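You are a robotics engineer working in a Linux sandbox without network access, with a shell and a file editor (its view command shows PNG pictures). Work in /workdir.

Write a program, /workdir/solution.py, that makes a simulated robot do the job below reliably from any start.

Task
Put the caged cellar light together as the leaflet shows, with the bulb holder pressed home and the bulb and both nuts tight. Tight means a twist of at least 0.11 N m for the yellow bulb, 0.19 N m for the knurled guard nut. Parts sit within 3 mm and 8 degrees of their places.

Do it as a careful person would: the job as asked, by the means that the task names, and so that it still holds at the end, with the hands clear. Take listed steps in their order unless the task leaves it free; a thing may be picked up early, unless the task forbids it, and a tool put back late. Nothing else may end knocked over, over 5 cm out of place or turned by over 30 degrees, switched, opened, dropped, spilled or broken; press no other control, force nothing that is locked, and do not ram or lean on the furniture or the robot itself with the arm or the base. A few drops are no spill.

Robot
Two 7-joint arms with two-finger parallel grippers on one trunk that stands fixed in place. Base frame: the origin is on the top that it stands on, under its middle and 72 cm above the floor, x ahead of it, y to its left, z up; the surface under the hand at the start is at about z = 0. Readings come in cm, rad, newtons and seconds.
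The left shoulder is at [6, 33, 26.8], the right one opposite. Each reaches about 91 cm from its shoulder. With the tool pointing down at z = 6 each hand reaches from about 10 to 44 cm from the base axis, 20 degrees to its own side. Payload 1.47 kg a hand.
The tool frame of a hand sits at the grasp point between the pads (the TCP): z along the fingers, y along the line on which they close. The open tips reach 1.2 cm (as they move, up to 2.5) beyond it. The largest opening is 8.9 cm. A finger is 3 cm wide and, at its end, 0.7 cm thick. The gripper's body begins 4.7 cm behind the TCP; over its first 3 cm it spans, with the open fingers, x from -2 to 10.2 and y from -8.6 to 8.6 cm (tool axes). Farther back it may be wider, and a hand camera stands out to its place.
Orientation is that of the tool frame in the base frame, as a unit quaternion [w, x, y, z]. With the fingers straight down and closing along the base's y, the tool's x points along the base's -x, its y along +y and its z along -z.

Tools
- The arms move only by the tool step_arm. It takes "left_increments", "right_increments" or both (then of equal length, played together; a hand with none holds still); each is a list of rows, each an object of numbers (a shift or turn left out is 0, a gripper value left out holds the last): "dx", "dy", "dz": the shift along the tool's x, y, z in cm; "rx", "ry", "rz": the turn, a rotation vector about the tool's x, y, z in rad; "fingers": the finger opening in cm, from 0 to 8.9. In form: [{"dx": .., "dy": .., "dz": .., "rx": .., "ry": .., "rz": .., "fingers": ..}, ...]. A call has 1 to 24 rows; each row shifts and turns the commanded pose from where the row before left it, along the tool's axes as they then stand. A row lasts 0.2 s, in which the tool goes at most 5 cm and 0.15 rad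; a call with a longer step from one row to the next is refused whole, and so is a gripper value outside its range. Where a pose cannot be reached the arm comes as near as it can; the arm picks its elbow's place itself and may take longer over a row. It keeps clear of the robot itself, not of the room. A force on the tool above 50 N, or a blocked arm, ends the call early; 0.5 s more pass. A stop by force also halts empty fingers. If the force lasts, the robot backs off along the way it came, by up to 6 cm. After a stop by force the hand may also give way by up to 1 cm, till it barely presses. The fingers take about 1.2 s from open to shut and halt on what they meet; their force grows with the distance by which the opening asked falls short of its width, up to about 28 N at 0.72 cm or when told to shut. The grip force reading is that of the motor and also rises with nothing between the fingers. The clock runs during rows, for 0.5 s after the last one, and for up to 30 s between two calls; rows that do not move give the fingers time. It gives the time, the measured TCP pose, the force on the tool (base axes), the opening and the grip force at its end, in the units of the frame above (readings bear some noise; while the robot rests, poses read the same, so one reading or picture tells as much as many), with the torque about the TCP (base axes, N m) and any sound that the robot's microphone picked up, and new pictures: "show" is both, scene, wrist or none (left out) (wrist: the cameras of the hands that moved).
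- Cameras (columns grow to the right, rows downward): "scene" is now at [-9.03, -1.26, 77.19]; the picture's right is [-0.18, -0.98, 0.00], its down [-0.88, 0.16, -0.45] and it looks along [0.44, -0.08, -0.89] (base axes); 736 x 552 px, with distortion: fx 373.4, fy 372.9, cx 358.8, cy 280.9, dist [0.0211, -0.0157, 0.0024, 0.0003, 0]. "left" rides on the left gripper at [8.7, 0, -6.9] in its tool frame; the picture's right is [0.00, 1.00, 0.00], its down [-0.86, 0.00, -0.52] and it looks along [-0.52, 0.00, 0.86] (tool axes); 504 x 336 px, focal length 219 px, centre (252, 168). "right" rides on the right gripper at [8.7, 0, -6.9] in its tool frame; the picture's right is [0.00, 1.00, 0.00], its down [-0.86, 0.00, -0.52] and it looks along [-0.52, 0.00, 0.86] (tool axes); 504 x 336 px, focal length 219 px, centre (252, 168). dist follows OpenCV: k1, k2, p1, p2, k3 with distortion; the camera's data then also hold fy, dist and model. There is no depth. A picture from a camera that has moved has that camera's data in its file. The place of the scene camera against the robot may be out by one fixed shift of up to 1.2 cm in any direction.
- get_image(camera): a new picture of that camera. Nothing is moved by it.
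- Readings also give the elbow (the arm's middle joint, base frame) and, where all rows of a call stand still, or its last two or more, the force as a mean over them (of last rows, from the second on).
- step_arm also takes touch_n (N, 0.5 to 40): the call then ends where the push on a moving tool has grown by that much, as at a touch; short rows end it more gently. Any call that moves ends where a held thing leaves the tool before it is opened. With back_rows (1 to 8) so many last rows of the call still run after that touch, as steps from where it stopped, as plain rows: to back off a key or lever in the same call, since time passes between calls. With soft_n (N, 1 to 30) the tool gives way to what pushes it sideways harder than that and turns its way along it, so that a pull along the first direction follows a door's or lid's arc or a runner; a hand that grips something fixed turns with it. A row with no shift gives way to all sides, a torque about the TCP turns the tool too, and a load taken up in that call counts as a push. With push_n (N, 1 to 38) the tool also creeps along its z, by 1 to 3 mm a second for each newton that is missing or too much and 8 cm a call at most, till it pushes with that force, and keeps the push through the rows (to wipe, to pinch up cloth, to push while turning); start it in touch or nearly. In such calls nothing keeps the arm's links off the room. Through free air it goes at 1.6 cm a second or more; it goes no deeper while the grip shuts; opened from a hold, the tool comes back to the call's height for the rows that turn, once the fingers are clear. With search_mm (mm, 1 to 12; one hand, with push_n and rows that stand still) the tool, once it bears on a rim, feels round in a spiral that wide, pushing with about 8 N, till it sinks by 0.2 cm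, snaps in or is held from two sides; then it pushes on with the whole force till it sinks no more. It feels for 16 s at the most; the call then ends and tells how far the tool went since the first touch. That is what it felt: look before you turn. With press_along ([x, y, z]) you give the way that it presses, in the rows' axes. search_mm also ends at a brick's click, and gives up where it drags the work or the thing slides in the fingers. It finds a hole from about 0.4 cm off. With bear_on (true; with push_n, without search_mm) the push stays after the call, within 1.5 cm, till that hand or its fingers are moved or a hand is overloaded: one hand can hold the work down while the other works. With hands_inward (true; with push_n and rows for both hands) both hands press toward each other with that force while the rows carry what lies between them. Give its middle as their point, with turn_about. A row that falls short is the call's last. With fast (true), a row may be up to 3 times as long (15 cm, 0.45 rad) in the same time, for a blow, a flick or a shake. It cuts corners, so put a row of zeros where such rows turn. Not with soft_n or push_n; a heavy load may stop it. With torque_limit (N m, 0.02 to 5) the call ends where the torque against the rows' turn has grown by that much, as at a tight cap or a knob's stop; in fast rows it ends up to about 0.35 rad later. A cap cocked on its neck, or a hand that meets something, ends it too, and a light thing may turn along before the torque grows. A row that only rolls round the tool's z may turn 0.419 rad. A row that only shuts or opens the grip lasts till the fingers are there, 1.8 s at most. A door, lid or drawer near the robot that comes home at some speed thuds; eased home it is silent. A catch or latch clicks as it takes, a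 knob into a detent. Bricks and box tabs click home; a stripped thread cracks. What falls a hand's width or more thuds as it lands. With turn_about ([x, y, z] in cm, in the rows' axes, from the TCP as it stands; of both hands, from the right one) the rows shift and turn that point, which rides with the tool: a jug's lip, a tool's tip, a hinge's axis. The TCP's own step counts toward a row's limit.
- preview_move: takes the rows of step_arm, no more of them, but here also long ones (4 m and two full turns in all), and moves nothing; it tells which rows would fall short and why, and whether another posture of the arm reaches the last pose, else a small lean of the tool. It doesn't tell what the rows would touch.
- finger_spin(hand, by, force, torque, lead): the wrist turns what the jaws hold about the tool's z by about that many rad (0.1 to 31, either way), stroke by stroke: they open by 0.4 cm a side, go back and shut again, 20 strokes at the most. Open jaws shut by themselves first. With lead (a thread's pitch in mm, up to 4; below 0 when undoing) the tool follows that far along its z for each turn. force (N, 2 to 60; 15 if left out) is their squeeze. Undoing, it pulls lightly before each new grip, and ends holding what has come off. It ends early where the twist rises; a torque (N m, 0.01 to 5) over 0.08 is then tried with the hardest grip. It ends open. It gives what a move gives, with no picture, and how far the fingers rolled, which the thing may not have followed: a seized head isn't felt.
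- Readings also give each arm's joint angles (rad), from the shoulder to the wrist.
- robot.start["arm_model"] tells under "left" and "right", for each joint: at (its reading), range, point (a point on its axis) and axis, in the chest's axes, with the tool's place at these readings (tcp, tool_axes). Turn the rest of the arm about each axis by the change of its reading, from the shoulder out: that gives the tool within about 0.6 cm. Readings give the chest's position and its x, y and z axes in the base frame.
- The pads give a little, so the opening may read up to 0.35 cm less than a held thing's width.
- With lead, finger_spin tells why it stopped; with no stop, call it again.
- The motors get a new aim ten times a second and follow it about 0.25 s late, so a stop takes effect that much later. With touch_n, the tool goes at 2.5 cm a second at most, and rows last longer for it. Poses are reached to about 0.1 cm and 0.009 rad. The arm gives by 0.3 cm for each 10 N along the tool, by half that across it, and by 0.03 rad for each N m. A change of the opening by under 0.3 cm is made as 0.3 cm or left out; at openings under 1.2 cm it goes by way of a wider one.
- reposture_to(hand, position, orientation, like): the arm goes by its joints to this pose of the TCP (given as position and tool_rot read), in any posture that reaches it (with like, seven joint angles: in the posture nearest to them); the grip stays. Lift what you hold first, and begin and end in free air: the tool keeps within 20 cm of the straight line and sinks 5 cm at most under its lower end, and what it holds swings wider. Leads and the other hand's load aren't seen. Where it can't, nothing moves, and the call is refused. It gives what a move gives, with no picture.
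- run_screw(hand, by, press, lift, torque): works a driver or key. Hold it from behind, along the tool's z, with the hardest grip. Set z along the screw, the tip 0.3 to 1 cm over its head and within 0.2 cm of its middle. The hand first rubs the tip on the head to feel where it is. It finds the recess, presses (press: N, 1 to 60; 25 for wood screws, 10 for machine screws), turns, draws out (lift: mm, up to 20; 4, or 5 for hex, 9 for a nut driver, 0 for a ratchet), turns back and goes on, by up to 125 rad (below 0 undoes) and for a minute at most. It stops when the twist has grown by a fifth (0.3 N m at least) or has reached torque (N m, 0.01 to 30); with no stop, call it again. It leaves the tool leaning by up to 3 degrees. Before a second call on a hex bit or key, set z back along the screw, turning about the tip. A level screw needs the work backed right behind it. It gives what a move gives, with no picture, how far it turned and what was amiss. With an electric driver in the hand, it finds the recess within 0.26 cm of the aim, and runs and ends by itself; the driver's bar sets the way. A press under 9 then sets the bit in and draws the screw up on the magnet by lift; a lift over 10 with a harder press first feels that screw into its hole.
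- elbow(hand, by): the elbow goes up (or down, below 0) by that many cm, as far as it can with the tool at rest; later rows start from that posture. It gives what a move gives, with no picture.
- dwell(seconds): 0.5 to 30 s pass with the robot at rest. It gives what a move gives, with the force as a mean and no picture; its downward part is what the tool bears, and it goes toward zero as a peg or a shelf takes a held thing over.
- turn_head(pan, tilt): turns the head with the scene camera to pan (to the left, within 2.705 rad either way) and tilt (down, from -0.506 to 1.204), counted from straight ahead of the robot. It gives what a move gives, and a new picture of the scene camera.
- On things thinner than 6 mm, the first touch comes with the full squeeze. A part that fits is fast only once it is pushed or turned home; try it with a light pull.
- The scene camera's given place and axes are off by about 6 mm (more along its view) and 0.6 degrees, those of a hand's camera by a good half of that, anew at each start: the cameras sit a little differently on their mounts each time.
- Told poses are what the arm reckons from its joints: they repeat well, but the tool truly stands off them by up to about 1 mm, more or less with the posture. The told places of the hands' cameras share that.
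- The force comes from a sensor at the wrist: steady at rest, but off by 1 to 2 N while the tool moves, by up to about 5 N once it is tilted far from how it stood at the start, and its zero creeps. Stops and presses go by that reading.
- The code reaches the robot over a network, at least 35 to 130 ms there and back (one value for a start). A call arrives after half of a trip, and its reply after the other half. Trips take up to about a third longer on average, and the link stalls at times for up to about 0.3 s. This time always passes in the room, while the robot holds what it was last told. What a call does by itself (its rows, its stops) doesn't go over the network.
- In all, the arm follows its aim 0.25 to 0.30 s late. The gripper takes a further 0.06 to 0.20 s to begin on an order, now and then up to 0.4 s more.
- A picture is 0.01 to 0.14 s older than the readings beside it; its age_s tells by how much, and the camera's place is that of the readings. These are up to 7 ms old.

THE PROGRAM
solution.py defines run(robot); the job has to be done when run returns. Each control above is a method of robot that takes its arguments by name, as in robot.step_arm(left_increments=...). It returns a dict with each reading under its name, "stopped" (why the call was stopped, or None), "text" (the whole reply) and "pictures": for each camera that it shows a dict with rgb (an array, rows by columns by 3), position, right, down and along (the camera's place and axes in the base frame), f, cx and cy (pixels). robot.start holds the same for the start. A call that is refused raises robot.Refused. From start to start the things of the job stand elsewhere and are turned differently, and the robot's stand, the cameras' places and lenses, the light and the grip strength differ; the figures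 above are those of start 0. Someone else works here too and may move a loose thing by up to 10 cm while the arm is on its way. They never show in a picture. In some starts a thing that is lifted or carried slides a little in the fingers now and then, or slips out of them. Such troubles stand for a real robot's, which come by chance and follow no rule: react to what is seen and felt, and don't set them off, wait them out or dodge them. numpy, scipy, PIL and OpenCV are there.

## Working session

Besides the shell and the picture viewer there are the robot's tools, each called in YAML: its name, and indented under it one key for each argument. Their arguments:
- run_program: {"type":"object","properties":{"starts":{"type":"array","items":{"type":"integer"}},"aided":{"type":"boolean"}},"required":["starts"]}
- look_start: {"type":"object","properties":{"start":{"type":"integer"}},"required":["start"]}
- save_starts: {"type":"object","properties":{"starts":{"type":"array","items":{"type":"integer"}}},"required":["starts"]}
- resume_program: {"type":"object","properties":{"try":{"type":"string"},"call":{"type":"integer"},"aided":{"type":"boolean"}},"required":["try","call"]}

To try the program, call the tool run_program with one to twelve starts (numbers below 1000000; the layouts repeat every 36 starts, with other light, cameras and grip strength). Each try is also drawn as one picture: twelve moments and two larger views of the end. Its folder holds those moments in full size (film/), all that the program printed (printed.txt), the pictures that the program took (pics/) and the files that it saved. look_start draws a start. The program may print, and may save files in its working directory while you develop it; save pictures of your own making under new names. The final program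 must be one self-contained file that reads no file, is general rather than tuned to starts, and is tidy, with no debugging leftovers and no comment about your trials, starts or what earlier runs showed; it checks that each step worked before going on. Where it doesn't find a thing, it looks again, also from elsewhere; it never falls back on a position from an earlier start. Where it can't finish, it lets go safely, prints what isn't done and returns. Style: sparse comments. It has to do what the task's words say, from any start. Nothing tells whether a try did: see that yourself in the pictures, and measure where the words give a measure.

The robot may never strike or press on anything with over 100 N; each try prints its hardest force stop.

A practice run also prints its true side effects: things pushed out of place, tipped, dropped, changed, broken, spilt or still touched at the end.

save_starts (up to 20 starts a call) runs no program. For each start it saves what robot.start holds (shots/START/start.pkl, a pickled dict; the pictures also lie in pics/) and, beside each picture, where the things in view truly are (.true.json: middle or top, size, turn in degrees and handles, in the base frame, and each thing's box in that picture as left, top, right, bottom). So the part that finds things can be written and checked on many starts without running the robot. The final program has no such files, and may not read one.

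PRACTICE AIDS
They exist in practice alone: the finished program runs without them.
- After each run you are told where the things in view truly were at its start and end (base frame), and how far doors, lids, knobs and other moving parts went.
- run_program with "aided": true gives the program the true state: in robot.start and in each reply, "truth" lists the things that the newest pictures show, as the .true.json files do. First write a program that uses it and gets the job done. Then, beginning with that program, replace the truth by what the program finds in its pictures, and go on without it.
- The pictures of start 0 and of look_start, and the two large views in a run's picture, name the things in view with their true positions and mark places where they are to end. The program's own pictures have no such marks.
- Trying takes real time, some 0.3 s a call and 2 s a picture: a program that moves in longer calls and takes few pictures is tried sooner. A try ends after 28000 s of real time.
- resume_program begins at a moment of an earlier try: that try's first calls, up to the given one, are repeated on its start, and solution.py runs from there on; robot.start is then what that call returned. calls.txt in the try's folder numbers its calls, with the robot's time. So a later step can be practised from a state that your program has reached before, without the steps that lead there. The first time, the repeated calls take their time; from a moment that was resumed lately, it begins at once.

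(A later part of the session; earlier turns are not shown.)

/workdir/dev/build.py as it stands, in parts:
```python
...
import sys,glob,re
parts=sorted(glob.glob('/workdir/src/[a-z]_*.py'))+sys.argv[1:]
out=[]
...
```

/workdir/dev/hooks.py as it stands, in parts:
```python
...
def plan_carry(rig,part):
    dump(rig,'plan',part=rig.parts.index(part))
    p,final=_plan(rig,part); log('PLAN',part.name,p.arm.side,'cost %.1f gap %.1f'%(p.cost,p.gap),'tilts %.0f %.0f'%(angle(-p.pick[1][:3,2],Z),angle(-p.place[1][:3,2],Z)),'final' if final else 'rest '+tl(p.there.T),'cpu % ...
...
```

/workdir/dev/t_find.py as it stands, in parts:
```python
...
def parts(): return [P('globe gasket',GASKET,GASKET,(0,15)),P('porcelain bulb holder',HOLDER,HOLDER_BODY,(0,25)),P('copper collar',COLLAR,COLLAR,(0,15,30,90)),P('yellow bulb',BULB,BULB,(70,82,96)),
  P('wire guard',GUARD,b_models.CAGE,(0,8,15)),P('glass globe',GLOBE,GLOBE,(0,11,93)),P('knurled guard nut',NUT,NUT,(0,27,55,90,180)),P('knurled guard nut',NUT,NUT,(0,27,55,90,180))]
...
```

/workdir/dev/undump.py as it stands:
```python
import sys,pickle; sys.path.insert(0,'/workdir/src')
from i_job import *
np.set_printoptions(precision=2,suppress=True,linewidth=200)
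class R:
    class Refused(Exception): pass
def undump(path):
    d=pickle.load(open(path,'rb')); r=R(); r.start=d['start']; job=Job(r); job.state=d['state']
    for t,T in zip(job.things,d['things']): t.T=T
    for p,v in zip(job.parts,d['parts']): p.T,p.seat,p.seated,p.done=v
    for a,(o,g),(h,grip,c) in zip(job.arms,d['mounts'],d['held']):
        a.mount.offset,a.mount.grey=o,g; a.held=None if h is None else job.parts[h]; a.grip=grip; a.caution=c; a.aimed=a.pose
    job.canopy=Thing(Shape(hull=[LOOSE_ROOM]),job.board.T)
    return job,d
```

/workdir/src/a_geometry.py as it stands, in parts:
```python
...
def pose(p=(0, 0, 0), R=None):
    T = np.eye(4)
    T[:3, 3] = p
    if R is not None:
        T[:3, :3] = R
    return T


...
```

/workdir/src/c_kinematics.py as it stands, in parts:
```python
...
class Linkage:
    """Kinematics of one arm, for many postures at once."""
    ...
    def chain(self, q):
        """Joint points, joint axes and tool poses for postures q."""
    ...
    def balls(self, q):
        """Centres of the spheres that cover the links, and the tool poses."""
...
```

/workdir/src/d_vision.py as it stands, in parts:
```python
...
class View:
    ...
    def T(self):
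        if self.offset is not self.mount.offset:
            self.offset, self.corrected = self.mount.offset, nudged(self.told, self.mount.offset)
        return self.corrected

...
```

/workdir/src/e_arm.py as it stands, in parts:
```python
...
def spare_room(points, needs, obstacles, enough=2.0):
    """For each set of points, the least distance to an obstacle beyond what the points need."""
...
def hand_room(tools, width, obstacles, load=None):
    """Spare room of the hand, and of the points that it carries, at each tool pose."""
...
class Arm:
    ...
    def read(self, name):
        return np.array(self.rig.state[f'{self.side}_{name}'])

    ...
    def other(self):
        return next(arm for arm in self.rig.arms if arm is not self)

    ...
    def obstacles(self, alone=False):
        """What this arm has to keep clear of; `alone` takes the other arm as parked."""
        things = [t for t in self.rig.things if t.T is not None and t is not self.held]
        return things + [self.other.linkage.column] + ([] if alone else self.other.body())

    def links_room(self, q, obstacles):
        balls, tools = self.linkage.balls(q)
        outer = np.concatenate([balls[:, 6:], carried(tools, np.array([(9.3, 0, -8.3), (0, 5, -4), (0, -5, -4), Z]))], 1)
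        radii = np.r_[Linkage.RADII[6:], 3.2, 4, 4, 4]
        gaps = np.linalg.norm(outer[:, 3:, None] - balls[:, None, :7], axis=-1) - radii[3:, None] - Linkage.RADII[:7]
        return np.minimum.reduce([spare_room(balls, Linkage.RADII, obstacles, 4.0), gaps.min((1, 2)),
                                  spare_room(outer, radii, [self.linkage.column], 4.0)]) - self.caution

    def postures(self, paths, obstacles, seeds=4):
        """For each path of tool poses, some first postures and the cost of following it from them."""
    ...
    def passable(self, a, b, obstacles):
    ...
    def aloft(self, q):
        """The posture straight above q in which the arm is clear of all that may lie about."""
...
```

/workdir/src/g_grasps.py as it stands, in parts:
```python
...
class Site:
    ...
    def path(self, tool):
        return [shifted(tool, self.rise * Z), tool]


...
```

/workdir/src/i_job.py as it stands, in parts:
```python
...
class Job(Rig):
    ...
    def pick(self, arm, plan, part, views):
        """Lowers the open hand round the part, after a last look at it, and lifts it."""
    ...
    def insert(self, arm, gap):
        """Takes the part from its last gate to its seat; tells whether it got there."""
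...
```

View /tmp/m.png

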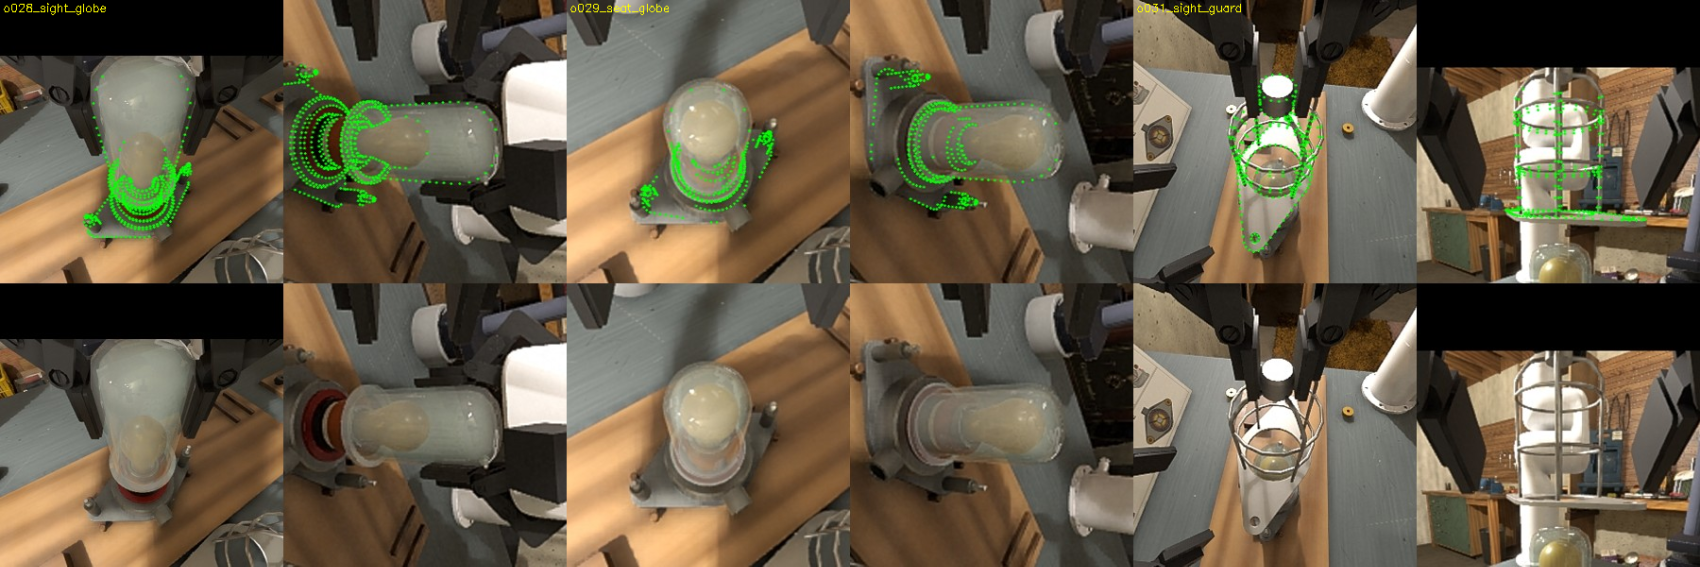

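```bash
cd /workdir && ls runs/041_start2/dump_route* runs/041_start6/dump_* | tr '\n' ' ' | sed 's/runs.041_//g' | cut -c1-700; cat > /tmp/t.py <<'EOF'
import sys,time,glob; sys.path.insert(0,'/workdir/dev')
from undump import *
f=sorted(glob.glob('/workdir/runs/041_start2/dump_route_*'),key=lambda s:int(s.split('_')[-1][:-4]))
job,d=undump(f[0])
arm=job.arms[1]; g=d['goal']; ob=arm.obstacles()
print(f[0],arm.pose[:3,3],arm.pose[:3,2],arm.other.pose[:3,3],arm.other.pose[:3,2],arm.other.joints)
s,e=arm.aloft(arm.joints),arm.aloft(g)
print(arm.joints,s,e,g,arm.passable(arm.joints,s,ob),arm.passable(g,e,ob))
q=np.linspace(arm.joints,g,12); print(arm.links_room(q,ob),hand_room(arm.linkage.chain(q)[2],arm.width,ob)); 
for t in ob: print(getattr(t,'name',''),spare_room(arm.linkage.balls(q)[0],Linkage.RADII,[t],4.).min(),end='; ')
print(arm.linkage.balls(arm.joints)[0]); print(arm.other.linkage.balls(arm.other.joints)[0])
EOF
export OMP_NUM_THREADS=1 OPENBLAS_NUM_THREADS=1; python /tmp/t.py
```

```text
start2/dump_route_153.pkl start2/dump_route_154.pkl start2/dump_route_155.pkl start2/dump_route_156.pkl start2/dump_route_157.pkl start2/dump_route_158.pkl start6/dump_plan_113.pkl start6/dump_plan_156.pkl start6/dump_plan_197.pkl start6/dump_plan_29.pkl start6/dump_plan_295.pkl start6/dump_plan_58.pkl start6/dump_plan_86.pkl start6/dump_route_102.pkl start6/dump_route_152.pkl start6/dump_route_32.pkl start6/dump_route_41.pkl start6/dump_route_47.pkl start6/dump_route_60.pkl start6/dump_route_69.pkl start6/dump_route_75.pkl start6/dump_route_88.pkl start6/dump_route_96.pkl 
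/workdir/runs/041_start2/dump_route_153.pkl [30.33 -9.71 17.72] [ 0.43 -0.76 -0.48] [ 33.43 -13.07  23.43] [-0.14  0.12 -0.98] [0.93 0.37 0.09 1.51 0.02 1.44 0.33]
[ 1.09  0.17  0.18  2.21 -0.72  1.65 -0.51] [ 1.1   0.04  0.19  2.14 -0.71  1.8  -0.64] [-1.62 -0.84  0.54  2.15  0.4   1.75  2.67] [-1.62 -0.84  0.54  2.15  0.4   1.75  2.67] False True
[ 3.93 -0.57 -5.73 -9.84 -9.52 -2.59  3.7   4.    4.    4.    4.    4.  ] [ 1.43 -1.09 -3.67 -2.46 -1.29  1.68  2.    2.    2.    2.    2.    2.  ]
 4.0;  4.0;  4.0;  4.0;  4.0;  4.0; bulb holder 4.0; collar 4.0; bulb 4.0; gasket 4.0; globe 4.0; guard 4.0; left nut 4.0; right nut 4.0;  4.0;  -6.527282262878829;  -9.838635041090232; [[[  6.69 -31.67  35.45]
  [  7.38 -30.34  44.12]
  [  7.95 -29.23  51.34]
  [  9.8  -23.61  54.78]
  [ 12.87 -13.74  55.18]
  [ 14.12  -9.18  50.23]
  [ 15.38  -4.62  45.28]
  [ 16.63  -0.05  40.33]
  [ 17.89   4.51  35.38]
  [ 18.98  10.13  30.21]
  [ 20.94   6.7   28.04]
  [ 22.68   3.66  26.12]]]
[[[  7.91  30.42  34.97]
  [  9.83  27.84  43.16]
  [ 11.42  25.7   49.98]
  [ 14.89  20.21  52.15]
  [ 19.7   12.72  57.44]
  [ 23.05   7.13  55.34]
  [ 26.41   1.54  53.24]
  [ 29.76  -4.06  51.14]
  [ 33.11  -9.65  49.04]
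  [ 37.21 -16.19  48.98]
  [ 36.57 -15.64  44.56]
  [ 36.   -15.15  40.63]]]
```

```bash
cd /workdir && sed -n 135,318p src/a_geometry.py
```

```text
    return np.sqrt(np.einsum('...i,...i', out, out)) + np.minimum(inside, 0)


class Body:
    def hides(self, points, ways, lengths):
        """Which rays from these points pass through the body."""
        near, far = chord(self.low, self.high, points, ways)
        near, far = np.maximum(near, 0.15), np.minimum(far, lengths)
        hit = near < far
        if hit.any():
            along = near[hit, None] + (far - near)[hit, None] * np.linspace(0, 1, 28) ** 1.4
            hit[hit] = self.distance(points[hit, None] + along[..., None] * ways[hit, None]).min(1) < -0.04
        return hit


class Box(Body):
    def __init__(self, a, b, frame=np.eye(4)):
        self.first, self.last, self.frame = np.minimum(a, b), np.maximum(a, b), frame
        self.corners = apply(frame, corners(a, b))
        self.low, self.high = self.corners.min(0), self.corners.max(0)

    def distance(self, points):
        return box_distance(self.first, self.last, local(self.frame, points))

    def hides(self, points, ways, lengths):
        near, far = chord(self.first + 0.03, self.last - 0.03, local(self.frame, points), ways @ self.frame[:3, :3])
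        return np.maximum(near, 0) < np.minimum(far, lengths)

    def skin(self, spacing):
        counts = np.ceil((self.last - self.first) / spacing).astype(int)
        grid = np.array(list(itertools.product(*(np.linspace(0, 1, n + 1) for n in counts))))
        return apply(self.frame, self.first + grid[(grid % 1 == 0).any(1)] * (self.last - self.first))


class Outline:
    """Signed distance to a plane polygon, kept as a table."""
    CELL = 0.04

    def __init__(self, polygon):
        self.low = polygon.min(0) - 3
        size = ((polygon.max(0) + 3 - self.low) / self.CELL).astype(int) + 1
        mask = np.zeros(size[::-1], np.uint8)
        cv2.fillPoly(mask, [np.round((polygon - self.low) / self.CELL * 16).astype(np.int32)], 1, shift=4)
        outside, inside = (cv2.distanceTransform(m, cv2.DIST_L2, cv2.DIST_MASK_PRECISE) for m in (1 - mask, mask))
        self.table = (outside - np.maximum(inside - 1, 0)) * self.CELL

    def distance(self, u, v):
        u, v = (u - self.low[0]) / self.CELL, (v - self.low[1]) / self.CELL
        i, j = np.clip(u, 0, self.table.shape[1] - 1), np.clip(v, 0, self.table.shape[0] - 1)
        return self.table[(j + 0.5).astype(int), (i + 0.5).astype(int)] + np.hypot(u - i, v - j) * self.CELL


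class Plate(Body):
    def __init__(self, polygon, bottom, top):
        self.outline = Outline(polygon)
        self.low, self.high = np.r_[polygon.min(0), bottom], np.r_[polygon.max(0), top]

    def distance(self, points):
        across = self.outline.distance(points[..., 0], points[..., 1])
        along = np.maximum(self.low[2] - points[..., 2], points[..., 2] - self.high[2])
        return np.hypot(np.maximum(across, 0), np.maximum(along, 0)) + np.minimum(np.maximum(across, along), 0)


class Turned(Body):
    """A body of revolution. Its (radius, z) profile runs outward below and inward on top."""

    def __init__(self, profile, at=(0, 0), spacing=0.45):
        self.profile = p = np.array(profile, float)
        self.at, radius = np.array([*at, 0.0]), p[:, 0].max()
        self.low, self.high = self.at + (-radius, -radius, p[:, 1].min()), self.at + (radius, radius, p[:, 1].max())
        solid = p[0, 0] == 0
        self.outline = Outline(np.r_[p, p[::-1] * (-1, 1)] if solid else p)
        ends = p[1:] if solid else np.roll(p, -1, 0)
        sides = ends - p[:len(ends)]
        flanks = []
        for start, side in zip(p, sides):
            if side[1] > 1e-6:
                count = max(1, round(norm(side) / spacing))
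                flanks += [(*(start + side * (k + 0.5) / count), *unit(side)) for k in range(count)]
        self.flanks = np.array(flanks)
        self.rims = [circle(*p[k], at) for k in range(len(sides))
                     if p[k, 0] > 0 and angle(sides[k - 1], sides[k]) > 35]

    def distance(self, points):
        q = points - self.at
        return self.outline.distance(np.hypot(q[..., 0], q[..., 1]), q[..., 2])

    def limbs(self, eye):
        """Points and tangents where the flanks turn away from the eye."""
        e = eye - self.at
        r, z, dr, dz = np.tile(self.flanks, (2, 1)).T
        cosine = (r + dr / dz * (e[2] - z)) / max(np.hypot(e[0], e[1]), 1e-6)
        a = np.arctan2(e[1], e[0]) + np.repeat([1, -1], len(self.flanks)) * np.arccos(np.clip(cosine, -1, 1))
        c, s, real = np.cos(a), np.sin(a), np.abs(cosine) < 1
        points = np.c_[r * c, r * s, z]
        return (points + self.at)[real], unit(np.cross(np.c_[dz * c, dz * s, -dr], points - e))[real]


class Balls(Body):
    def __init__(self, centres, radii):
        self.centres, self.radii = centres, radii
        self.low, self.high = (centres - radii[:, None]).min(0), (centres + radii[:, None]).max(0)

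    def distance(self, points):
        squares = (points ** 2).sum(-1)[..., None] - 2 * points @ self.centres.T + (self.centres ** 2).sum(-1)
        return (np.sqrt(np.maximum(squares, 0)) - self.radii).min(-1)


class Wires:
    def __init__(self, curves, radius):
        (self.points, self.tangents), self.radius = joined(curves), radius

    def limbs(self, eye):
        side = self.radius * unit(np.cross(self.tangents, self.points - eye))
        return np.r_[self.points + side, self.points - side], np.tile(self.tangents, (2, 1))


class Shape:
    """Bodies that are seen, bodies that only take up room, and further edges and a colour to recognise it by."""

    def __init__(self, bodies=(), hull=(), curves=(), wires=(), clear=False, colour=None, paint=()):
        self.bodies, self.opaque, self.clear = [*bodies, *hull], [] if clear else bodies, clear
        self.low, self.high = np.min([b.low for b in self.bodies], 0), np.max([b.high for b in self.bodies], 0)
        self.middle = (self.low + self.high) / 2
        turned = [b for b in bodies if isinstance(b, Turned)]
        self.round = [*turned, *wires]
        self.curves = [*curves, *(rim for b in turned for rim in b.rims)]
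        self.colour, self.paint = colour, joined(paint)[0] if paint else None

    def distance(self, points):
        return np.minimum.reduce([b.distance(points) for b in self.bodies])

    def edges(self, eye):
        return joined([*self.curves, *(b.limbs(eye) for b in self.round)])

    def halo(self, eye):
        """Points that are seen just outside the outline."""
        ways = circle(1, 0, count=16)[0] @ swing(Z, eye - self.middle).T
        return self.skin[(self.skin @ ways.T).argmax(0)] + 0.7 * ways

    def skin(self):
        """Points on the outside."""
        points = []
        for body in self.bodies:
            if isinstance(body, Turned):
                rings = np.r_[body.profile, body.flanks[::3, :2]]
                points += [circle(r, z, body.at[:2], 12)[0] for r, z in rings if r > 0]
        return np.concatenate(points + [c[0] for c in self.curves])


class Thing:
    def __init__(self, shape, T=None):
        self.shape, self.T = shape, T

    @property
    def middle(self):
        return apply(self.T, self.shape.middle)

    @property
    def axis(self):
        return self.T[:3, 2]

    def edges(self, eye):
        points, tangents = self.shape.edges(local(self.T, eye))
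        return apply(self.T, points), tangents @ self.T[:3, :3].T

    def distance(self, points, within):
        """Distance of each point; beyond `within` only a lower bound."""
        p = local(self.T, points)
        d = box_distance(self.shape.low, self.shape.high, p)
        near = d < within
        if near.any():
            d[near] = self.shape.distance(p[near])
        return d

    def hides(self, points, eye):
        points, eye = local(self.T, points), local(self.T, eye)
        ways, lengths = unit(eye - points), np.linalg.norm(eye - points, axis=1)
        near, far = chord(self.shape.low, self.shape.high, points, ways)
        hidden, through = np.zeros(len(points), bool), np.maximum(near, 0) < np.minimum(far, lengths)
        if through.any():
            for body in self.shape.opaque:
                hidden[through] |= body.hides(points[through], ways[through], lengths[through])
```

```bash
cd /workdir && cat dev/t_ref.py; python - <<'EOF'
import re
# robot time by call type in start 3
t0=0; tot={}
import collections
c=collections.defaultdict(lambda:[0,0])
for l in open('/workdir/runs/041_start3/calls.txt').readlines()[:345]:
    p=l.split(); t=float(p[1]); c[p[3]][0]+=1; c[p[3]][1]+=t-t0; t0=t
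print(dict(c),t0)
EOF
grep SNAP runs/041_start3/log.txt; sed -n 1,22p runs/041_start3/log.txt | cut -c1-100
```

```text
from data import *
CAGE=Shape([rod(1.1,11.4,13)],GUARD.bodies[2:],[circle(3.13,.4,count=30)],[Wires([circle(3.55,z,count=24) for z in(4,8.1)],0.13)])
from g_grasps import *
SH={'copper collar':COLLAR,'yellow bulb':BULB,'glass globe':GLOBE,'wire guard':GUARD,'knurled guard nut':NUT,'globe gasket':GASKET,'porcelain bulb holder':HOLDER}
def setup(s):
    rig,first,views,tr=load(s); cal=pickle.load(open(f'/workdir/dev/cache/cal{s}.pkl','rb'))
    for a,o in zip(rig.arms,cal[2]): a.mount.offset=o
    board,base=Thing(BOARD,cal[0]),Thing(BASE,cal[1]); others=rig.things+[board,base]+[a.linkage.column for a in rig.arms]
    return rig,first,views,tr,board,base,others
def refs(s): return [(n,Thing(SH[n],T)) for n,T in pickle.load(open(f'/workdir/dev/cache/ref{s}.pkl','rb'))]
if __name__=='__main__':
  for s in map(int,sys.argv[1:]):
    rig,first,views,tr,board,base,others=setup(s); out=[]; txt=[]
    for name,shape in SH.items():
        for u in tr.get(name,[]):
            c=np.array(u['centre']); tilt=u['tilt']; cand=[]
            places=c+np.array(list(itertools.product((-.3,0,.3),repeat=3)))
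            sights=[v.shows(places+(0,0,1),others) for v in views]
            for az in (range(0,360,10 if shape is not GUARD else 30) if tilt>1 else [0]):
                for sp in (range(0,180,6) if shape is GUARD else [0]):
                    R=turn(Z,az)@turn(Y,tilt)@turn(Z,sp); S=sweep(shape,R,places,views,sights,2); cand.append((S.max(),R,places[S.argmax()]))
            res=[]
            for sc,R,p in sorted(cand,key=lambda c:-c[0])[:4]:
                t=Thing(shape,pose(p-R@shape.middle,R)); fit([Unknown(t,(.2,.2,.15,.1,.1,.1))],views,others,(3,3,2,2)); res.append((agreement(t,views,others),t))
            a,t=max(res,key=lambda r:r[0]); out.append((name,t.T)); txt.append('%s %.2f e%.1f t%d/%d'%(name[-5:],a,norm(t.middle-c),angle(t.axis,Z),tilt))
    pickle.dump(out,open(f'cache/ref{s}.pkl','wb')); print(s,' | '.join(txt),flush=True)
{'reposture_to': [117, 363.09999999999997], 'get_image': [87, 4.899999999999855], 'step_arm': [141, 308.4000000000002]} 676.4
SNAP explored call 19
SNAP bulb holder call 62
SNAP collar call 106
SNAP bulb call 216
SNAP gasket call 279
SNAP globe call 322
  #1 t5 repost r   [ 27.92 -50.04  38.  ] F [0.  0.2 0.2] Tz 0.010 w 8.88 
  #2 t6 repost l   [32.07 13.72 24.69] F [-0.2 -0.3 -0.2] Tz 0.000 w 8.88 
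  #4 t9 repost l   [31.91 15.65 20.29] F [ 0.  0. -1.] Tz -0.040 w 8.88 
  #6 t10 repost l   [31.93 15.63 25.32] F [ 0.1 -0.1 -1.1] Tz -0.060 w 8.88 
  #7 t12 repost l   [27.12 -4.   21.87] F [-0.2 -0.1 -0.2] Tz 0.000 w 8.88 
  #9 t18 repost l   [34.08 -3.33 22.64] F [-0.2 -0.1 -0.3] Tz 0.000 w 8.88 
  #11 t24 repost l   [27.97 49.99 38.  ] F [-0.2  0.1  0.1] Tz 0.000 w 8.88 
  #12 t25 repost r   [ 33.16 -36.38  24.42] F [ 0.2 -0.2 -0.2] Tz 0.010 w 8.88 
  #14 t27 repost r   [ 29.74 -34.09  22.44] F [ 0.1 -0.2  0.7] Tz -0.010 w 8.88 
  #16 t30 repost r   [27.14 -7.84 21.85] F [-0.1  0.2  0. ] Tz -0.010 w 8.88 
  #18 t35 repost r   [34.9  -7.91 22.61] F [0.  0.2 0.1] Tz -0.010 w 8.88 
search bulb holder (26, 37) [ 36.37 -21.03   3.24] tilt 0.4 yaw 0.1 0.59
search collar (26, 37) [21.98  7.46  1.21] tilt 1.1 yaw -0.1 0.63
search bulb (26, 37) [ 47.69 -23.97   1.21] tilt 81.5 yaw 74.9 0.56
search gasket (26, 37) [26.29 18.89  1.99] tilt 0.7 yaw 0.0 0.65
search globe (26, 37) [39.81 17.89  1.28] tilt 1.5 yaw -0.0 0.40
search guard (26, 37) [45.63 -0.45  0.15] tilt 0.3 yaw -18.7 0.43
search left nut (26, 37) [ 16.54 -25.32  -0.03] tilt 3.3 yaw -0.2 0.63
search right nut (26, 37) [ 44.03 -27.12   0.06] tilt 1.7 yaw -179.7 0.53
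FOUND 
    bulb holder [ 36.37 -21.03   3.24] tilt 0.4 yaw 0.1 
    collar [21.98  7.46  1.21] tilt 1.1 yaw -0.1 
```

```bash
cd /workdir && cat > /tmp/t.py <<'EOF'
import sys,time,glob; sys.path.insert(0,'/workdir/dev')
from undump import *
job,d=undump('/workdir/runs/041_start6/dump_plan_29.pkl')
p=job.parts[0]; pl,_=plan_carry(job,p); arm=pl.arm
print(arm.side,pl.pick[1],pl.place[1])
for a in job.arms: print(a.joints)
ob=[*pl.there.obstacles,arm.other.linkage.column]
print(*arm.postures(np.array([pl.place]),ob,12))
job2,d=undump('/workdir/runs/041_start6/dump_route_41.pkl'); a2=job2.arms[0]
print(a2.postures(np.array([pl.place]),ob,12)[1], a2.postures(np.array([pl.place]),a2.obstacles(),12)[1],job2.arms[1].pose[:3,3],a2.held)
EOF
export OMP_NUM_THREADS=1 OPENBLAS_NUM_THREADS=1; python /tmp/t.py; awk '/PLAN/{f++} f==1' runs/041_start6/log.txt | cut -c1-120 | head -20
```

```text
left [[ -0.87   0.5   -0.    31.15]
 [  0.5    0.87   0.   -25.89]
 [  0.     0.    -1.     6.72]
 [  0.     0.     0.     1.  ]] [[ -0.87   0.5    0.    26.15]
 [  0.5    0.87  -0.   -10.94]
 [ -0.    -0.    -1.     9.04]
 [  0.     0.     0.     1.  ]]
[ 0.4  -0.89 -0.57  2.14 -0.44  1.78 -2.53]
[-1.28 -0.26  0.8   2.64  0.77  1.32  2.54]
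[[[ 0.68  0.78  0.79  1.44  2.56 -1.16  1.04]
  [ 1.57  0.76 -0.73  1.43 -2.61 -1.15  0.23]
  [ 0.5   0.22  0.67  2.13 -0.18  0.84 -2.39]
  [ 1.01  0.17  0.14  2.14 -0.03  0.83 -2.5 ]
  [ 1.65  0.2  -0.53  2.14  0.14  0.84 -2.62]
  [ 0.75  0.74  0.67  1.43  2.66 -1.14  0.97]
  [ 2.15  0.34 -1.06  2.12  0.38  0.88 -2.8 ]
  [ 0.72  0.76  0.73  1.43  2.62 -1.15  1.  ]
  [ 0.7   0.19  0.45  2.14 -0.11  0.84 -2.44]
  [ 1.61  0.79 -0.81  1.44 -2.55 -1.17  0.18]
  [ 2.11  0.32 -1.01  2.13  0.35  0.88 -2.78]
  [ 1.18  0.17 -0.04  2.14  0.01  0.83 -2.53]
  [ 0.89  0.18  0.26  2.14 -0.06  0.83 -2.48]]] [[ inf  inf 0.23 0.17 0.35  inf 1.58  inf 0.2   inf 1.42 0.17 0.18]]
[[ inf  inf 0.2  0.18 0.42  inf 1.64  inf 0.18  inf 1.48 0.2  0.37]] [[inf inf inf inf inf inf inf inf inf inf inf inf inf]] [ 28.03 -49.98  37.98] <g_grasps.Part object at 0x7efcf4360850>
PLAN bulb holder left cost 0.7 gap 0.0 tilts 0 0 final cpu 91
  #30 t96 repost r   [ 32.93 -33.27  21.95] F [-0.1  0.  -0.3] Tz -0.050 w 8.89 
  #31 t98 repost r   [ 28.04 -49.99  38.02] F [-0.2  0.1 -0.6] Tz -0.010 w 8.89 
  #32 t99 step_a l 1  [28.01 50.01 37.99] F [ 0.1 -0.4  0. ] Tz -0.010 w 5.2 
NO ROUTE left True [ 0.4  -0.89 -0.57  2.14 -0.44  1.78 -2.53] [ 0.57  0.91  0.94  1.33 -0.73  1.26 -2.13]
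  #33 t101 repost l   [50.27 15.02 36.18] F [ 0.4 -0.6 -0.1] Tz 0.030 w 5.2 
  #34 t104 repost l   [ 31.21 -25.8   12.68] F [ 0.1 -0.4  0.2] Tz 0.000 w 5.2 
  #36 t108 step_a l 8 {'touch_n': 6} [ 31.18 -25.92   7.92] F [-0.1 -0.2  0.1] Tz 0.000 w 5.2 
  #37 t109 step_a l 5 {'touch_n': 5} [ 31.22 -25.94   6.73] F [-0.1 -0.4 -0.1] Tz 0.000 w 5.2 
STAYS bulb holder 0.5 True 0.22 
  #39 t111 step_a l 1  [ 31.22 -25.93   6.74] F [-0.2 -0.2  0.4] Tz 0.000 w 3.51 
  #40 t112 step_a l 5 {'touch_n': 12} [ 31.17 -25.93   8.72] F [-0.1 -0.2 -0.9] Tz -0.010 w 3.51 
  #41 t114 step_a l 5  [ 31.19 -25.89  12.78] F [ 0.1 -0.2 -0.6] Tz -0.010 w 3.51 
TROUBLE the left arm finds no free way
NO ROUTE left True [ 0.58  0.89  0.91  1.34 -0.7   1.24 -2.13] [ 0.57  0.91  0.94  1.33 -0.73  1.26 -2.13]
  #42 t115 repost l   [ 31.2  -25.89  12.76] F [ 0.1 -0.2 -0.6] Tz -0.010 w 3.51 
  #43 t120 step_a l 20 {'touch_n': 5} [ 31.2  -25.87   6.72] F [-0.2 -0.4 -0.1] Tz -0.010 w 3.51 
  #44 t121 step_a l 1  [ 31.12 -25.84   6.74] F [-0.1 -0.3  0.2] Tz 0.000 w 4.24 
  #45 t122 step_a l 1  [ 31.12 -25.83   6.73] F [ 0.  -0.1  0.2] Tz 0.000 w 5.15 
  #46 t124 step_a l 4 {'touch_n': 8} [ 31.12 -25.87   8.28] F [-0.2 -0.4 -0.1] Tz -0.010 w 5.15 
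```

```bash
cd /workdir && cat > /tmp/t.py <<'EOF'
import sys,time,glob; sys.path.insert(0,'/workdir/dev')
from undump import *
job,d=undump('/workdir/runs/041_start6/dump_route_41.pkl'); a=job.arms[1]
print(a.joints,a.linkage.balls(a.joints)[0][0,3])
for a in job.arms:
  out=np.sign(a.linkage.shoulder[1])
  for q in ([0.8,-0.3,0,1.7,0,2.0,0],[0.8,-0.45,0,1.9,0,1.8,0],[0.7,-0.5,0,1.7,0,1.9,0],[0.7,-0.3,0,1.9,0,1.6,0],[0.7,-0.5,0,2.0,0,1.5,0]):
    for s in (1,-1):
        qq=np.array(q); qq[0]*=s; b,T=a.linkage.balls(qq); 
        if T[0,1,3]*out>33: print(a.side,qq,'tcp',T[0,:3,3],T[0,:3,2],T[0,:3,0],'elbow',b[0,3],b[0,4],'wrist',b[0,8])
EOF
export OMP_NUM_THREADS=1 OPENBLAS_NUM_THREADS=1; python /tmp/t.py
```

```text
[-1.95 -1.01  0.63  2.12  0.55  1.88  2.45] [ 17.19 -13.06  45.89]
left [-0.8 -0.3  0.   1.7  0.   2.   0. ] tcp [26.79 54.42 44.  ] [-0.18 -0.18 -0.97] [ 0.67  0.69 -0.26] elbow [ 3.47 30.39 56.34] [ 7.26 34.29 65.15] wrist [26.07 53.66 69.81]
left [-0.8  -0.45  0.    1.9   0.    1.8   0.  ] tcp [26.86 54.5  41.93] [-0.08 -0.08 -0.99] [ 0.69  0.71 -0.11] elbow [ 0.42 27.26 55.47] [ 4.51 31.46 63.99] wrist [23.47 50.98 67.29]
left [-0.7 -0.5  0.   1.7  0.   1.9  0. ] tcp [27.64 51.25 50.32] [ 0.03  0.03 -1.  ] [0.76 0.64 0.04] elbow [-1.21 26.93 55.03] [ 1.52 29.23 64.74] wrist [21.06 45.68 74.67]
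left [-0.7 -0.3  0.   1.9  0.   1.6  0. ] tcp [34.28 56.84 38.01] [-0.04 -0.04 -1.  ] [ 0.76  0.64 -0.06] elbow [ 3.22 30.66 56.34] [ 8.63 35.22 63.89] wrist [29.59 52.86 63.09]
left [-0.7 -0.5  0.   2.   0.   1.5  0. ] tcp [32.91 55.69 41.82] [ 0.11  0.09 -0.99] [0.76 0.64 0.14] elbow [-1.21 26.93 55.03] [ 3.6  30.97 63.25] wrist [24.51 48.59 65.19]
right [-0.8 -0.3  0.   1.7  0.   2.   0. ] tcp [ 26.81 -54.39  44.  ] [-0.18  0.18 -0.97] [ 0.67 -0.69 -0.26] elbow [  3.47 -30.37  56.35] [  7.26 -34.27  65.15] wrist [ 26.07 -53.64  69.8 ]
right [-0.8  -0.45  0.    1.9   0.    1.8   0.  ] tcp [ 26.88 -54.46  41.93] [-0.08  0.08 -0.99] [ 0.69 -0.71 -0.11] elbow [  0.43 -27.24  55.47] [  4.51 -31.45  63.99] wrist [ 23.46 -50.96  67.29]
right [-0.7 -0.5  0.   1.7  0.   1.9  0. ] tcp [ 27.66 -51.21  50.32] [ 0.03 -0.03 -1.  ] [ 0.76 -0.64  0.04] elbow [ -1.21 -26.91  55.04] [  1.53 -29.21  64.74] wrist [ 21.06 -45.66  74.66]
right [-0.7 -0.3  0.   1.9  0.   1.6  0. ] tcp [ 34.29 -56.8   38.01] [-0.04  0.04 -1.  ] [ 0.76 -0.64 -0.06] elbow [  3.23 -30.64  56.35] [  8.63 -35.2   63.89] wrist [ 29.58 -52.84  63.09]
right [-0.7 -0.5  0.   2.   0.   1.5  0. ] tcp [ 32.93 -55.65  41.83] [ 0.11 -0.09 -0.99] [ 0.76 -0.64  0.14] elbow [ -1.21 -26.91  55.04] [  3.6  -30.96  63.25] wrist [ 24.5  -48.56  65.18]
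```

View /workdir/runs/041_start3/film.png

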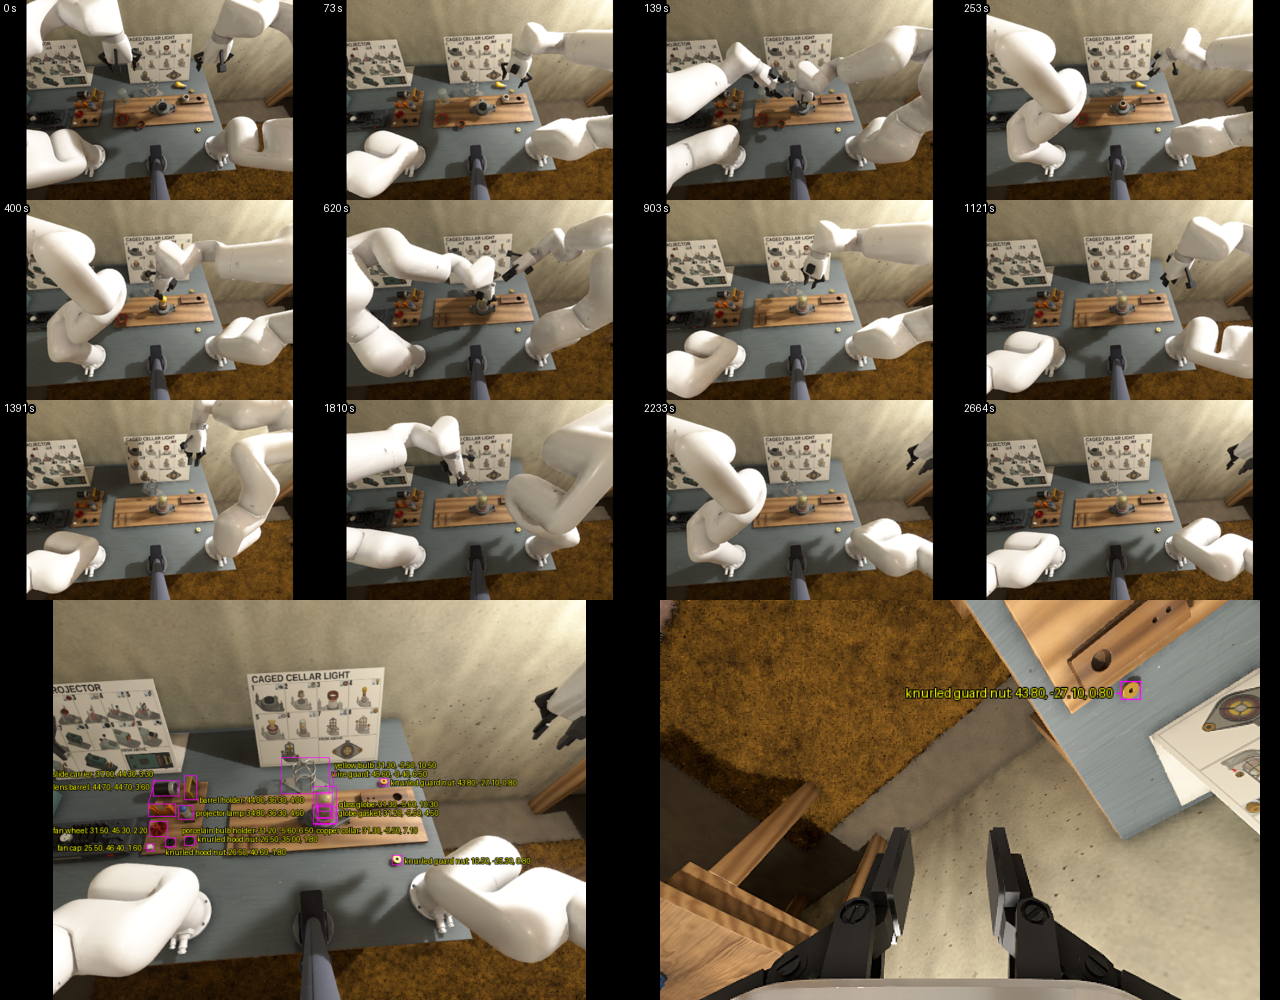

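```bash
cd /workdir && awk '/guard is not seen/{f=1} f' runs/041_start3/log.txt | grep -v "repost\|NO ROUTE\|^    \|FOUND" | cut -c1-130 | head -24
```

```text
TROUBLE the guard is not seen in the hand
  #360 t723 step_a r 16 {'touch_n': 8} [31.69 -6.31 28.85] F [ 0.8 -0.7 -0.6] Tz 0.010 w 2.16 
  #365 t732 step_a r 20 {'touch_n': 5} [45.67 -0.46 14.34] F [0.7 0.2 1.5] Tz 0.000 w 2.16 
  #366 t734 step_a r 1  [45.64 -0.48 14.31] F [ 0.8 -0.7  0.2] Tz 0.010 w 2.88 
  #367 t735 step_a r 1  [45.64 -0.48 14.31] F [ 0.6 -0.6  0.1] Tz 0.000 w 3.81 
  #368 t736 step_a r 4 {'touch_n': 8} [45.62 -0.49 15.78] F [ 0.5 -0.5 -0.1] Tz 0.010 w 3.81 
  #369 t738 step_a r 5  [45.63 -0.49 20.24] F [ 0.7 -0.4  0.2] Tz 0.010 w 3.81 
TROUBLE the right arm finds no free way
TROUBLE the right arm finds no free way
search guard 2 None 0.00
search guard (28, 39) None 0.00
search guard (30, 41) None 0.00
search guard (32, 43) None 0.00
search guard (34, 45) None 0.00
TROUBLE the guard is not to be found
search guard 13 None 0.00
search guard (26, 37) None 0.00
search guard (28, 39) None 0.00
search guard (30, 41) None 0.00
search guard (32, 43) None 0.00
search guard (34, 45) None 0.00
TROUBLE the guard is not to be found
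search guard 13 None 0.00
search guard (26, 37) None 0.00
```

```bash
cd /workdir && awk '/#369 /{f=1} f' runs/041_start3/log.txt | cut -c1-130 | head -30; awk '/TROUBLE the bulb does not go|TROUBLE the bulb is not seen|TROUBLE the bulb is not to be/{f=1} f' runs/041_start1/log.txt | grep -v "step_a\|NO ROUTE" | cut -c1-130 | head -24
```

```text
  #369 t738 step_a r 5  [45.63 -0.49 20.24] F [ 0.7 -0.4  0.2] Tz 0.010 w 3.81 
  #370 t746 repost r   [43.26 -0.54 22.89] F [ 0.5 -0.6  0.2] Tz 0.020 w 3.81 
TROUBLE the right arm finds no free way
  #372 t749 repost r   [ 27.99 -50.09  37.99] F [ 0.5 -0.5  0.1] Tz 0.010 w 3.81 
  #373 t752 repost l   [49.01 29.84 46.69] F [ 1.5 -0.2  0. ] Tz 0.050 w 7.65 
  #374 t755 repost l   [56.39 -0.53 30.61] F [1.4 0.1 0.1] Tz 0.010 w 7.65 
  #376 t758 repost l   [48.55 29.86 47.41] F [ 1.4 -0.2  0. ] Tz 0.050 w 7.65 
  #377 t760 repost l   [27.97 50.02 37.97] F [ 1.4 -0.4 -0.4] Tz 0.020 w 7.65 
TROUBLE the right arm finds no free way
  #378 t764 repost l   [48.44 29.63 47.37] F [ 1.6 -0.2  0. ] Tz 0.050 w 7.65 
  #379 t766 repost l   [56.31 -0.57 30.58] F [ 1.6 -0.2 -0.5] Tz 0.010 w 7.65 
search guard 2 None 0.00
  #381 t778 repost l   [30.56 10.28 24.72] F [ 1.4 -0.2 -0.2] Tz 0.020 w 7.65 
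  #383 t789 repost l   [20.18 10.94 24.69] F [ 1.5 -0.2 -0.3] Tz 0.010 w 7.65 
  #385 t795 repost l   [25.9  -8.01 21.87] F [1.1 0.  0.2] Tz 0.030 w 7.65 
  #387 t806 repost l   [30.77 -3.05 22.63] F [ 1.3 -0.2 -0.3] Tz -0.010 w 7.65 
  #389 t809 repost l   [41.95 30.38 33.17] F [ 1.1 -0.3 -0.3] Tz 0.010 w 7.65 
  #390 t811 repost l   [27.99 50.   38.04] F [ 1.4 -0.2 -0.2] Tz 0.020 w 7.65 
  #391 t817 repost r   [ 33.83 -40.37  22.22] F [ 1.1 -0.4  0.2] Tz 0.110 w 3.81 
  #393 t825 repost r   [ 32.38 -27.65  22.44] F [ 0.8 -0.5  1. ] Tz -0.030 w 3.81 
  #395 t831 repost r   [ 32.38 -11.69  21.82] F [ 0.7 -0.9  0.3] Tz 0.020 w 3.81 
  #397 t838 repost r   [34.44 -6.02 22.64] F [ 1.  -0.6  0.3] Tz -0.010 w 3.81 
search guard (28, 39) None 0.00
FOUND 
    guard None 
    left nut [ 16.54 -25.32  -0.03] tilt 3.3 yaw -0.2 
    right nut [ 44.03 -27.12   0.06] tilt 1.7 yaw -179.7 cpu 295
  #399 t843 repost r   [ 28.01 -50.    38.01] F [ 0.7 -0.5  0.1] Tz 0.000 w 3.81 
  #400 t853 repost l   [34.44  7.03 24.67] F [ 1.7 -0.1 -0.2] Tz 0.020 w 7.65 
  #402 t862 repost l   [15.51  9.19 24.68] F [ 1.5 -0.4 -0.3] Tz 0.020 w 7.65 
TROUBLE the bulb is not seen in the hand
  #279 t623 repost l   [28.   49.98 37.97] F [ 0.5 -0.6  0. ] Tz 0.010 w 5.76 
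  #280 t624 repost r   [ 31.86 -12.07  26.77] F [ 0.2 -0.9 -5.8] Tz -0.010 w 4.11 
  #281 t626 repost r   [ 31.72 -11.59  27.08] F [ 0.2 -0.9 -5.4] Tz 0.000 w 4.11 
  #282 t628 repost r   [ 31.68 -11.63  19.69] F [ 0.7 -0.8 -5.9] Tz 0.000 w 4.11 
  #288 t642 repost r   [26.59 -4.77 23.87] F [ 0.2 -1.3 -0.8] Tz 0.040 w 5.76 
SEAT bulb [216.58   5.4  -72.58] tilt 60.8 yaw 1.4 like 0.12 2 base [ 31.25 -11.88   0.04] -5.9 o026
  #291 t648 repost r   [25.3  -6.69 19.41] F [ 0.  -0.7 -0.4] Tz 0.020 w 5.76 
  #293 t651 repost r   [ 27.28 -11.64  20.59] F [ 0.  -1.  -0.5] Tz 0.010 w 5.76 
search bulb 13 [ 38.07 -23.06   3.26] tilt 70.6 yaw 17.2 0.34
  #295 t662 repost r   [ 41.3  -19.26  20.86] F [ 0.3 -0.8 -0.8] Tz 0.000 w 5.76 
STAYS bulb 0.8 False 0.01 o027
search bulb 12 [ 33.79 -12.07   6.56] tilt 78.9 yaw -165.5 0.19
  #297 t666 repost r   [ 28.01 -50.03  38.03] F [ 0.2 -0.7 -0.7] Tz 0.000 w 5.76 
  #298 t669 repost l   [31.42  3.73 24.65] F [ 0.5 -0.6  0. ] Tz 0.000 w 5.76 
  #300 t671 repost l   [26.54 13.59 20.19] F [ 0.1 -1.4 -1. ] Tz -0.110 w 5.76 
  #302 t674 repost l   [ 28.95 -11.82  22.71] F [ 0.7 -0.4 -0.1] Tz 0.010 w 5.76 
  #304 t677 repost l   [31.08 -0.05 23.42] F [ 0.1 -1.3 -0.5] Tz -0.030 w 5.76 
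  #306 t681 repost l   [41.07 30.51 37.74] F [ 0.6 -1.2 -0.1] Tz 0.040 w 5.76 
  #307 t684 repost l   [28.   50.01 37.94] F [ 0.5 -0.7 -0.1] Tz 0.000 w 5.76 
  #308 t686 repost r   [ 38.84 -45.38  22.23] F [ 0.2 -1.2 -0.6] Tz 0.010 w 5.76 
  #310 t688 repost r   [ 32.32 -32.64  22.47] F [ 0.5 -0.6 -0.3] Tz -0.020 w 5.76 
  #312 t693 repost r   [ 35.43 -18.28  24.94] F [ 0.3 -1.  -0.4] Tz -0.010 w 5.76 
  #314 t695 repost r   [ 36.39 -11.07  26.12] F [ 0.4 -0.9 -0.4] Tz -0.020 w 5.76 
```

```bash
cd /workdir && sed -n 17,100p src/a_geometry.py && cat > dev/ed.py <<'EOF'
A,B,C,D,E,F,G,H,I=['/workdir/src/'+n+'.py' for n in 'a_geometry b_models c_kinematics d_vision e_arm f_search g_grasps h_rig i_job'.split()]
HK='/workdir/dev/hooks.py'
def sub(path, old, new):
    t=open(path).read()
    assert t.count(old)==1, (path, old, t.count(old))
    open(path,'w').write(t.replace(old,new))
def cut(path, first, last, new):
    """replaces from `first` up to (not including) `last`"""
    t=open(path).read(); assert t.count(first)==1,(first,t.count(first)); a=t.index(first); b=t.index(last,a+1) if last else len(t)
    open(path,'w').write(t[:a]+new+t[b:])
EOF
```

```text
def unit(v):
    v = np.asarray(v, float)
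    return v / np.sqrt(np.einsum('...i,...i', v, v) + 1e-18)[..., None]


def norm(v):
    return float(np.linalg.norm(v))


def wrapped(a, period=2 * np.pi):
    return (a + period / 2) % period - period / 2


def heading(v):
    return float(np.degrees(np.arctan2(v[1], v[0])))


def rotvec(v):
    x, y, z = map(float, v)
    a = max(math.hypot(x, y, z), 1e-12)
    K = np.array([[0, -z, y], [z, 0, -x], [-y, x, 0]]) / a
    return LEVEL + math.sin(a) * K + (1 - math.cos(a)) * K @ K


def turn(axis, degrees):
    return rotvec(unit(axis) * np.radians(degrees))


def turn_between(A, B):
    """Rotation vector, in base axes, that takes the attitude of A to that of B."""
    return Rotation.from_matrix(B[:3, :3] @ A[:3, :3].T).as_rotvec()


def angle(a, b):
    return float(np.degrees(np.arccos(np.clip(unit(a) @ unit(b), -1, 1))))


def swing(a, b):
    """Shortest rotation that takes direction a to direction b."""
    axis = np.cross(a, b)
    if norm(axis) < 1e-8:
        axis = np.cross(a, X if abs(unit(a)[0]) < 0.9 else Y)
    return turn(axis, angle(a, b))


def pose(p=(0, 0, 0), R=None):
    T = np.eye(4)
    T[:3, 3] = p
    if R is not None:
        T[:3, :3] = R
    return T


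def poses(points, rotations):
    T = np.tile(np.eye(4), (len(points), 1, 1))
    T[:, :3, 3], T[:, :3, :3] = points, rotations
    return T


def inverse(T):
    return pose(-T[:3, :3].T @ T[:3, 3], T[:3, :3].T)


def apply(T, points):
    return np.asarray(points, float) @ T[:3, :3].T + T[:3, 3]


def local(T, points):
    return (np.asarray(points, float) - T[:3, 3]) @ T[:3, :3]


def shifted(T, by):
    return pose(T[:3, 3] + by, T[:3, :3])


def nudged(T, step):
    """T after a small shift and turn in its own axes."""
    return T @ pose(step[:3], rotvec(step[3:]))


def between(A, B, s):
    return pose(A[:3, 3] + s * (B[:3, 3] - A[:3, 3]), rotvec(s * turn_between(A, B)) @ A[:3, :3])
```

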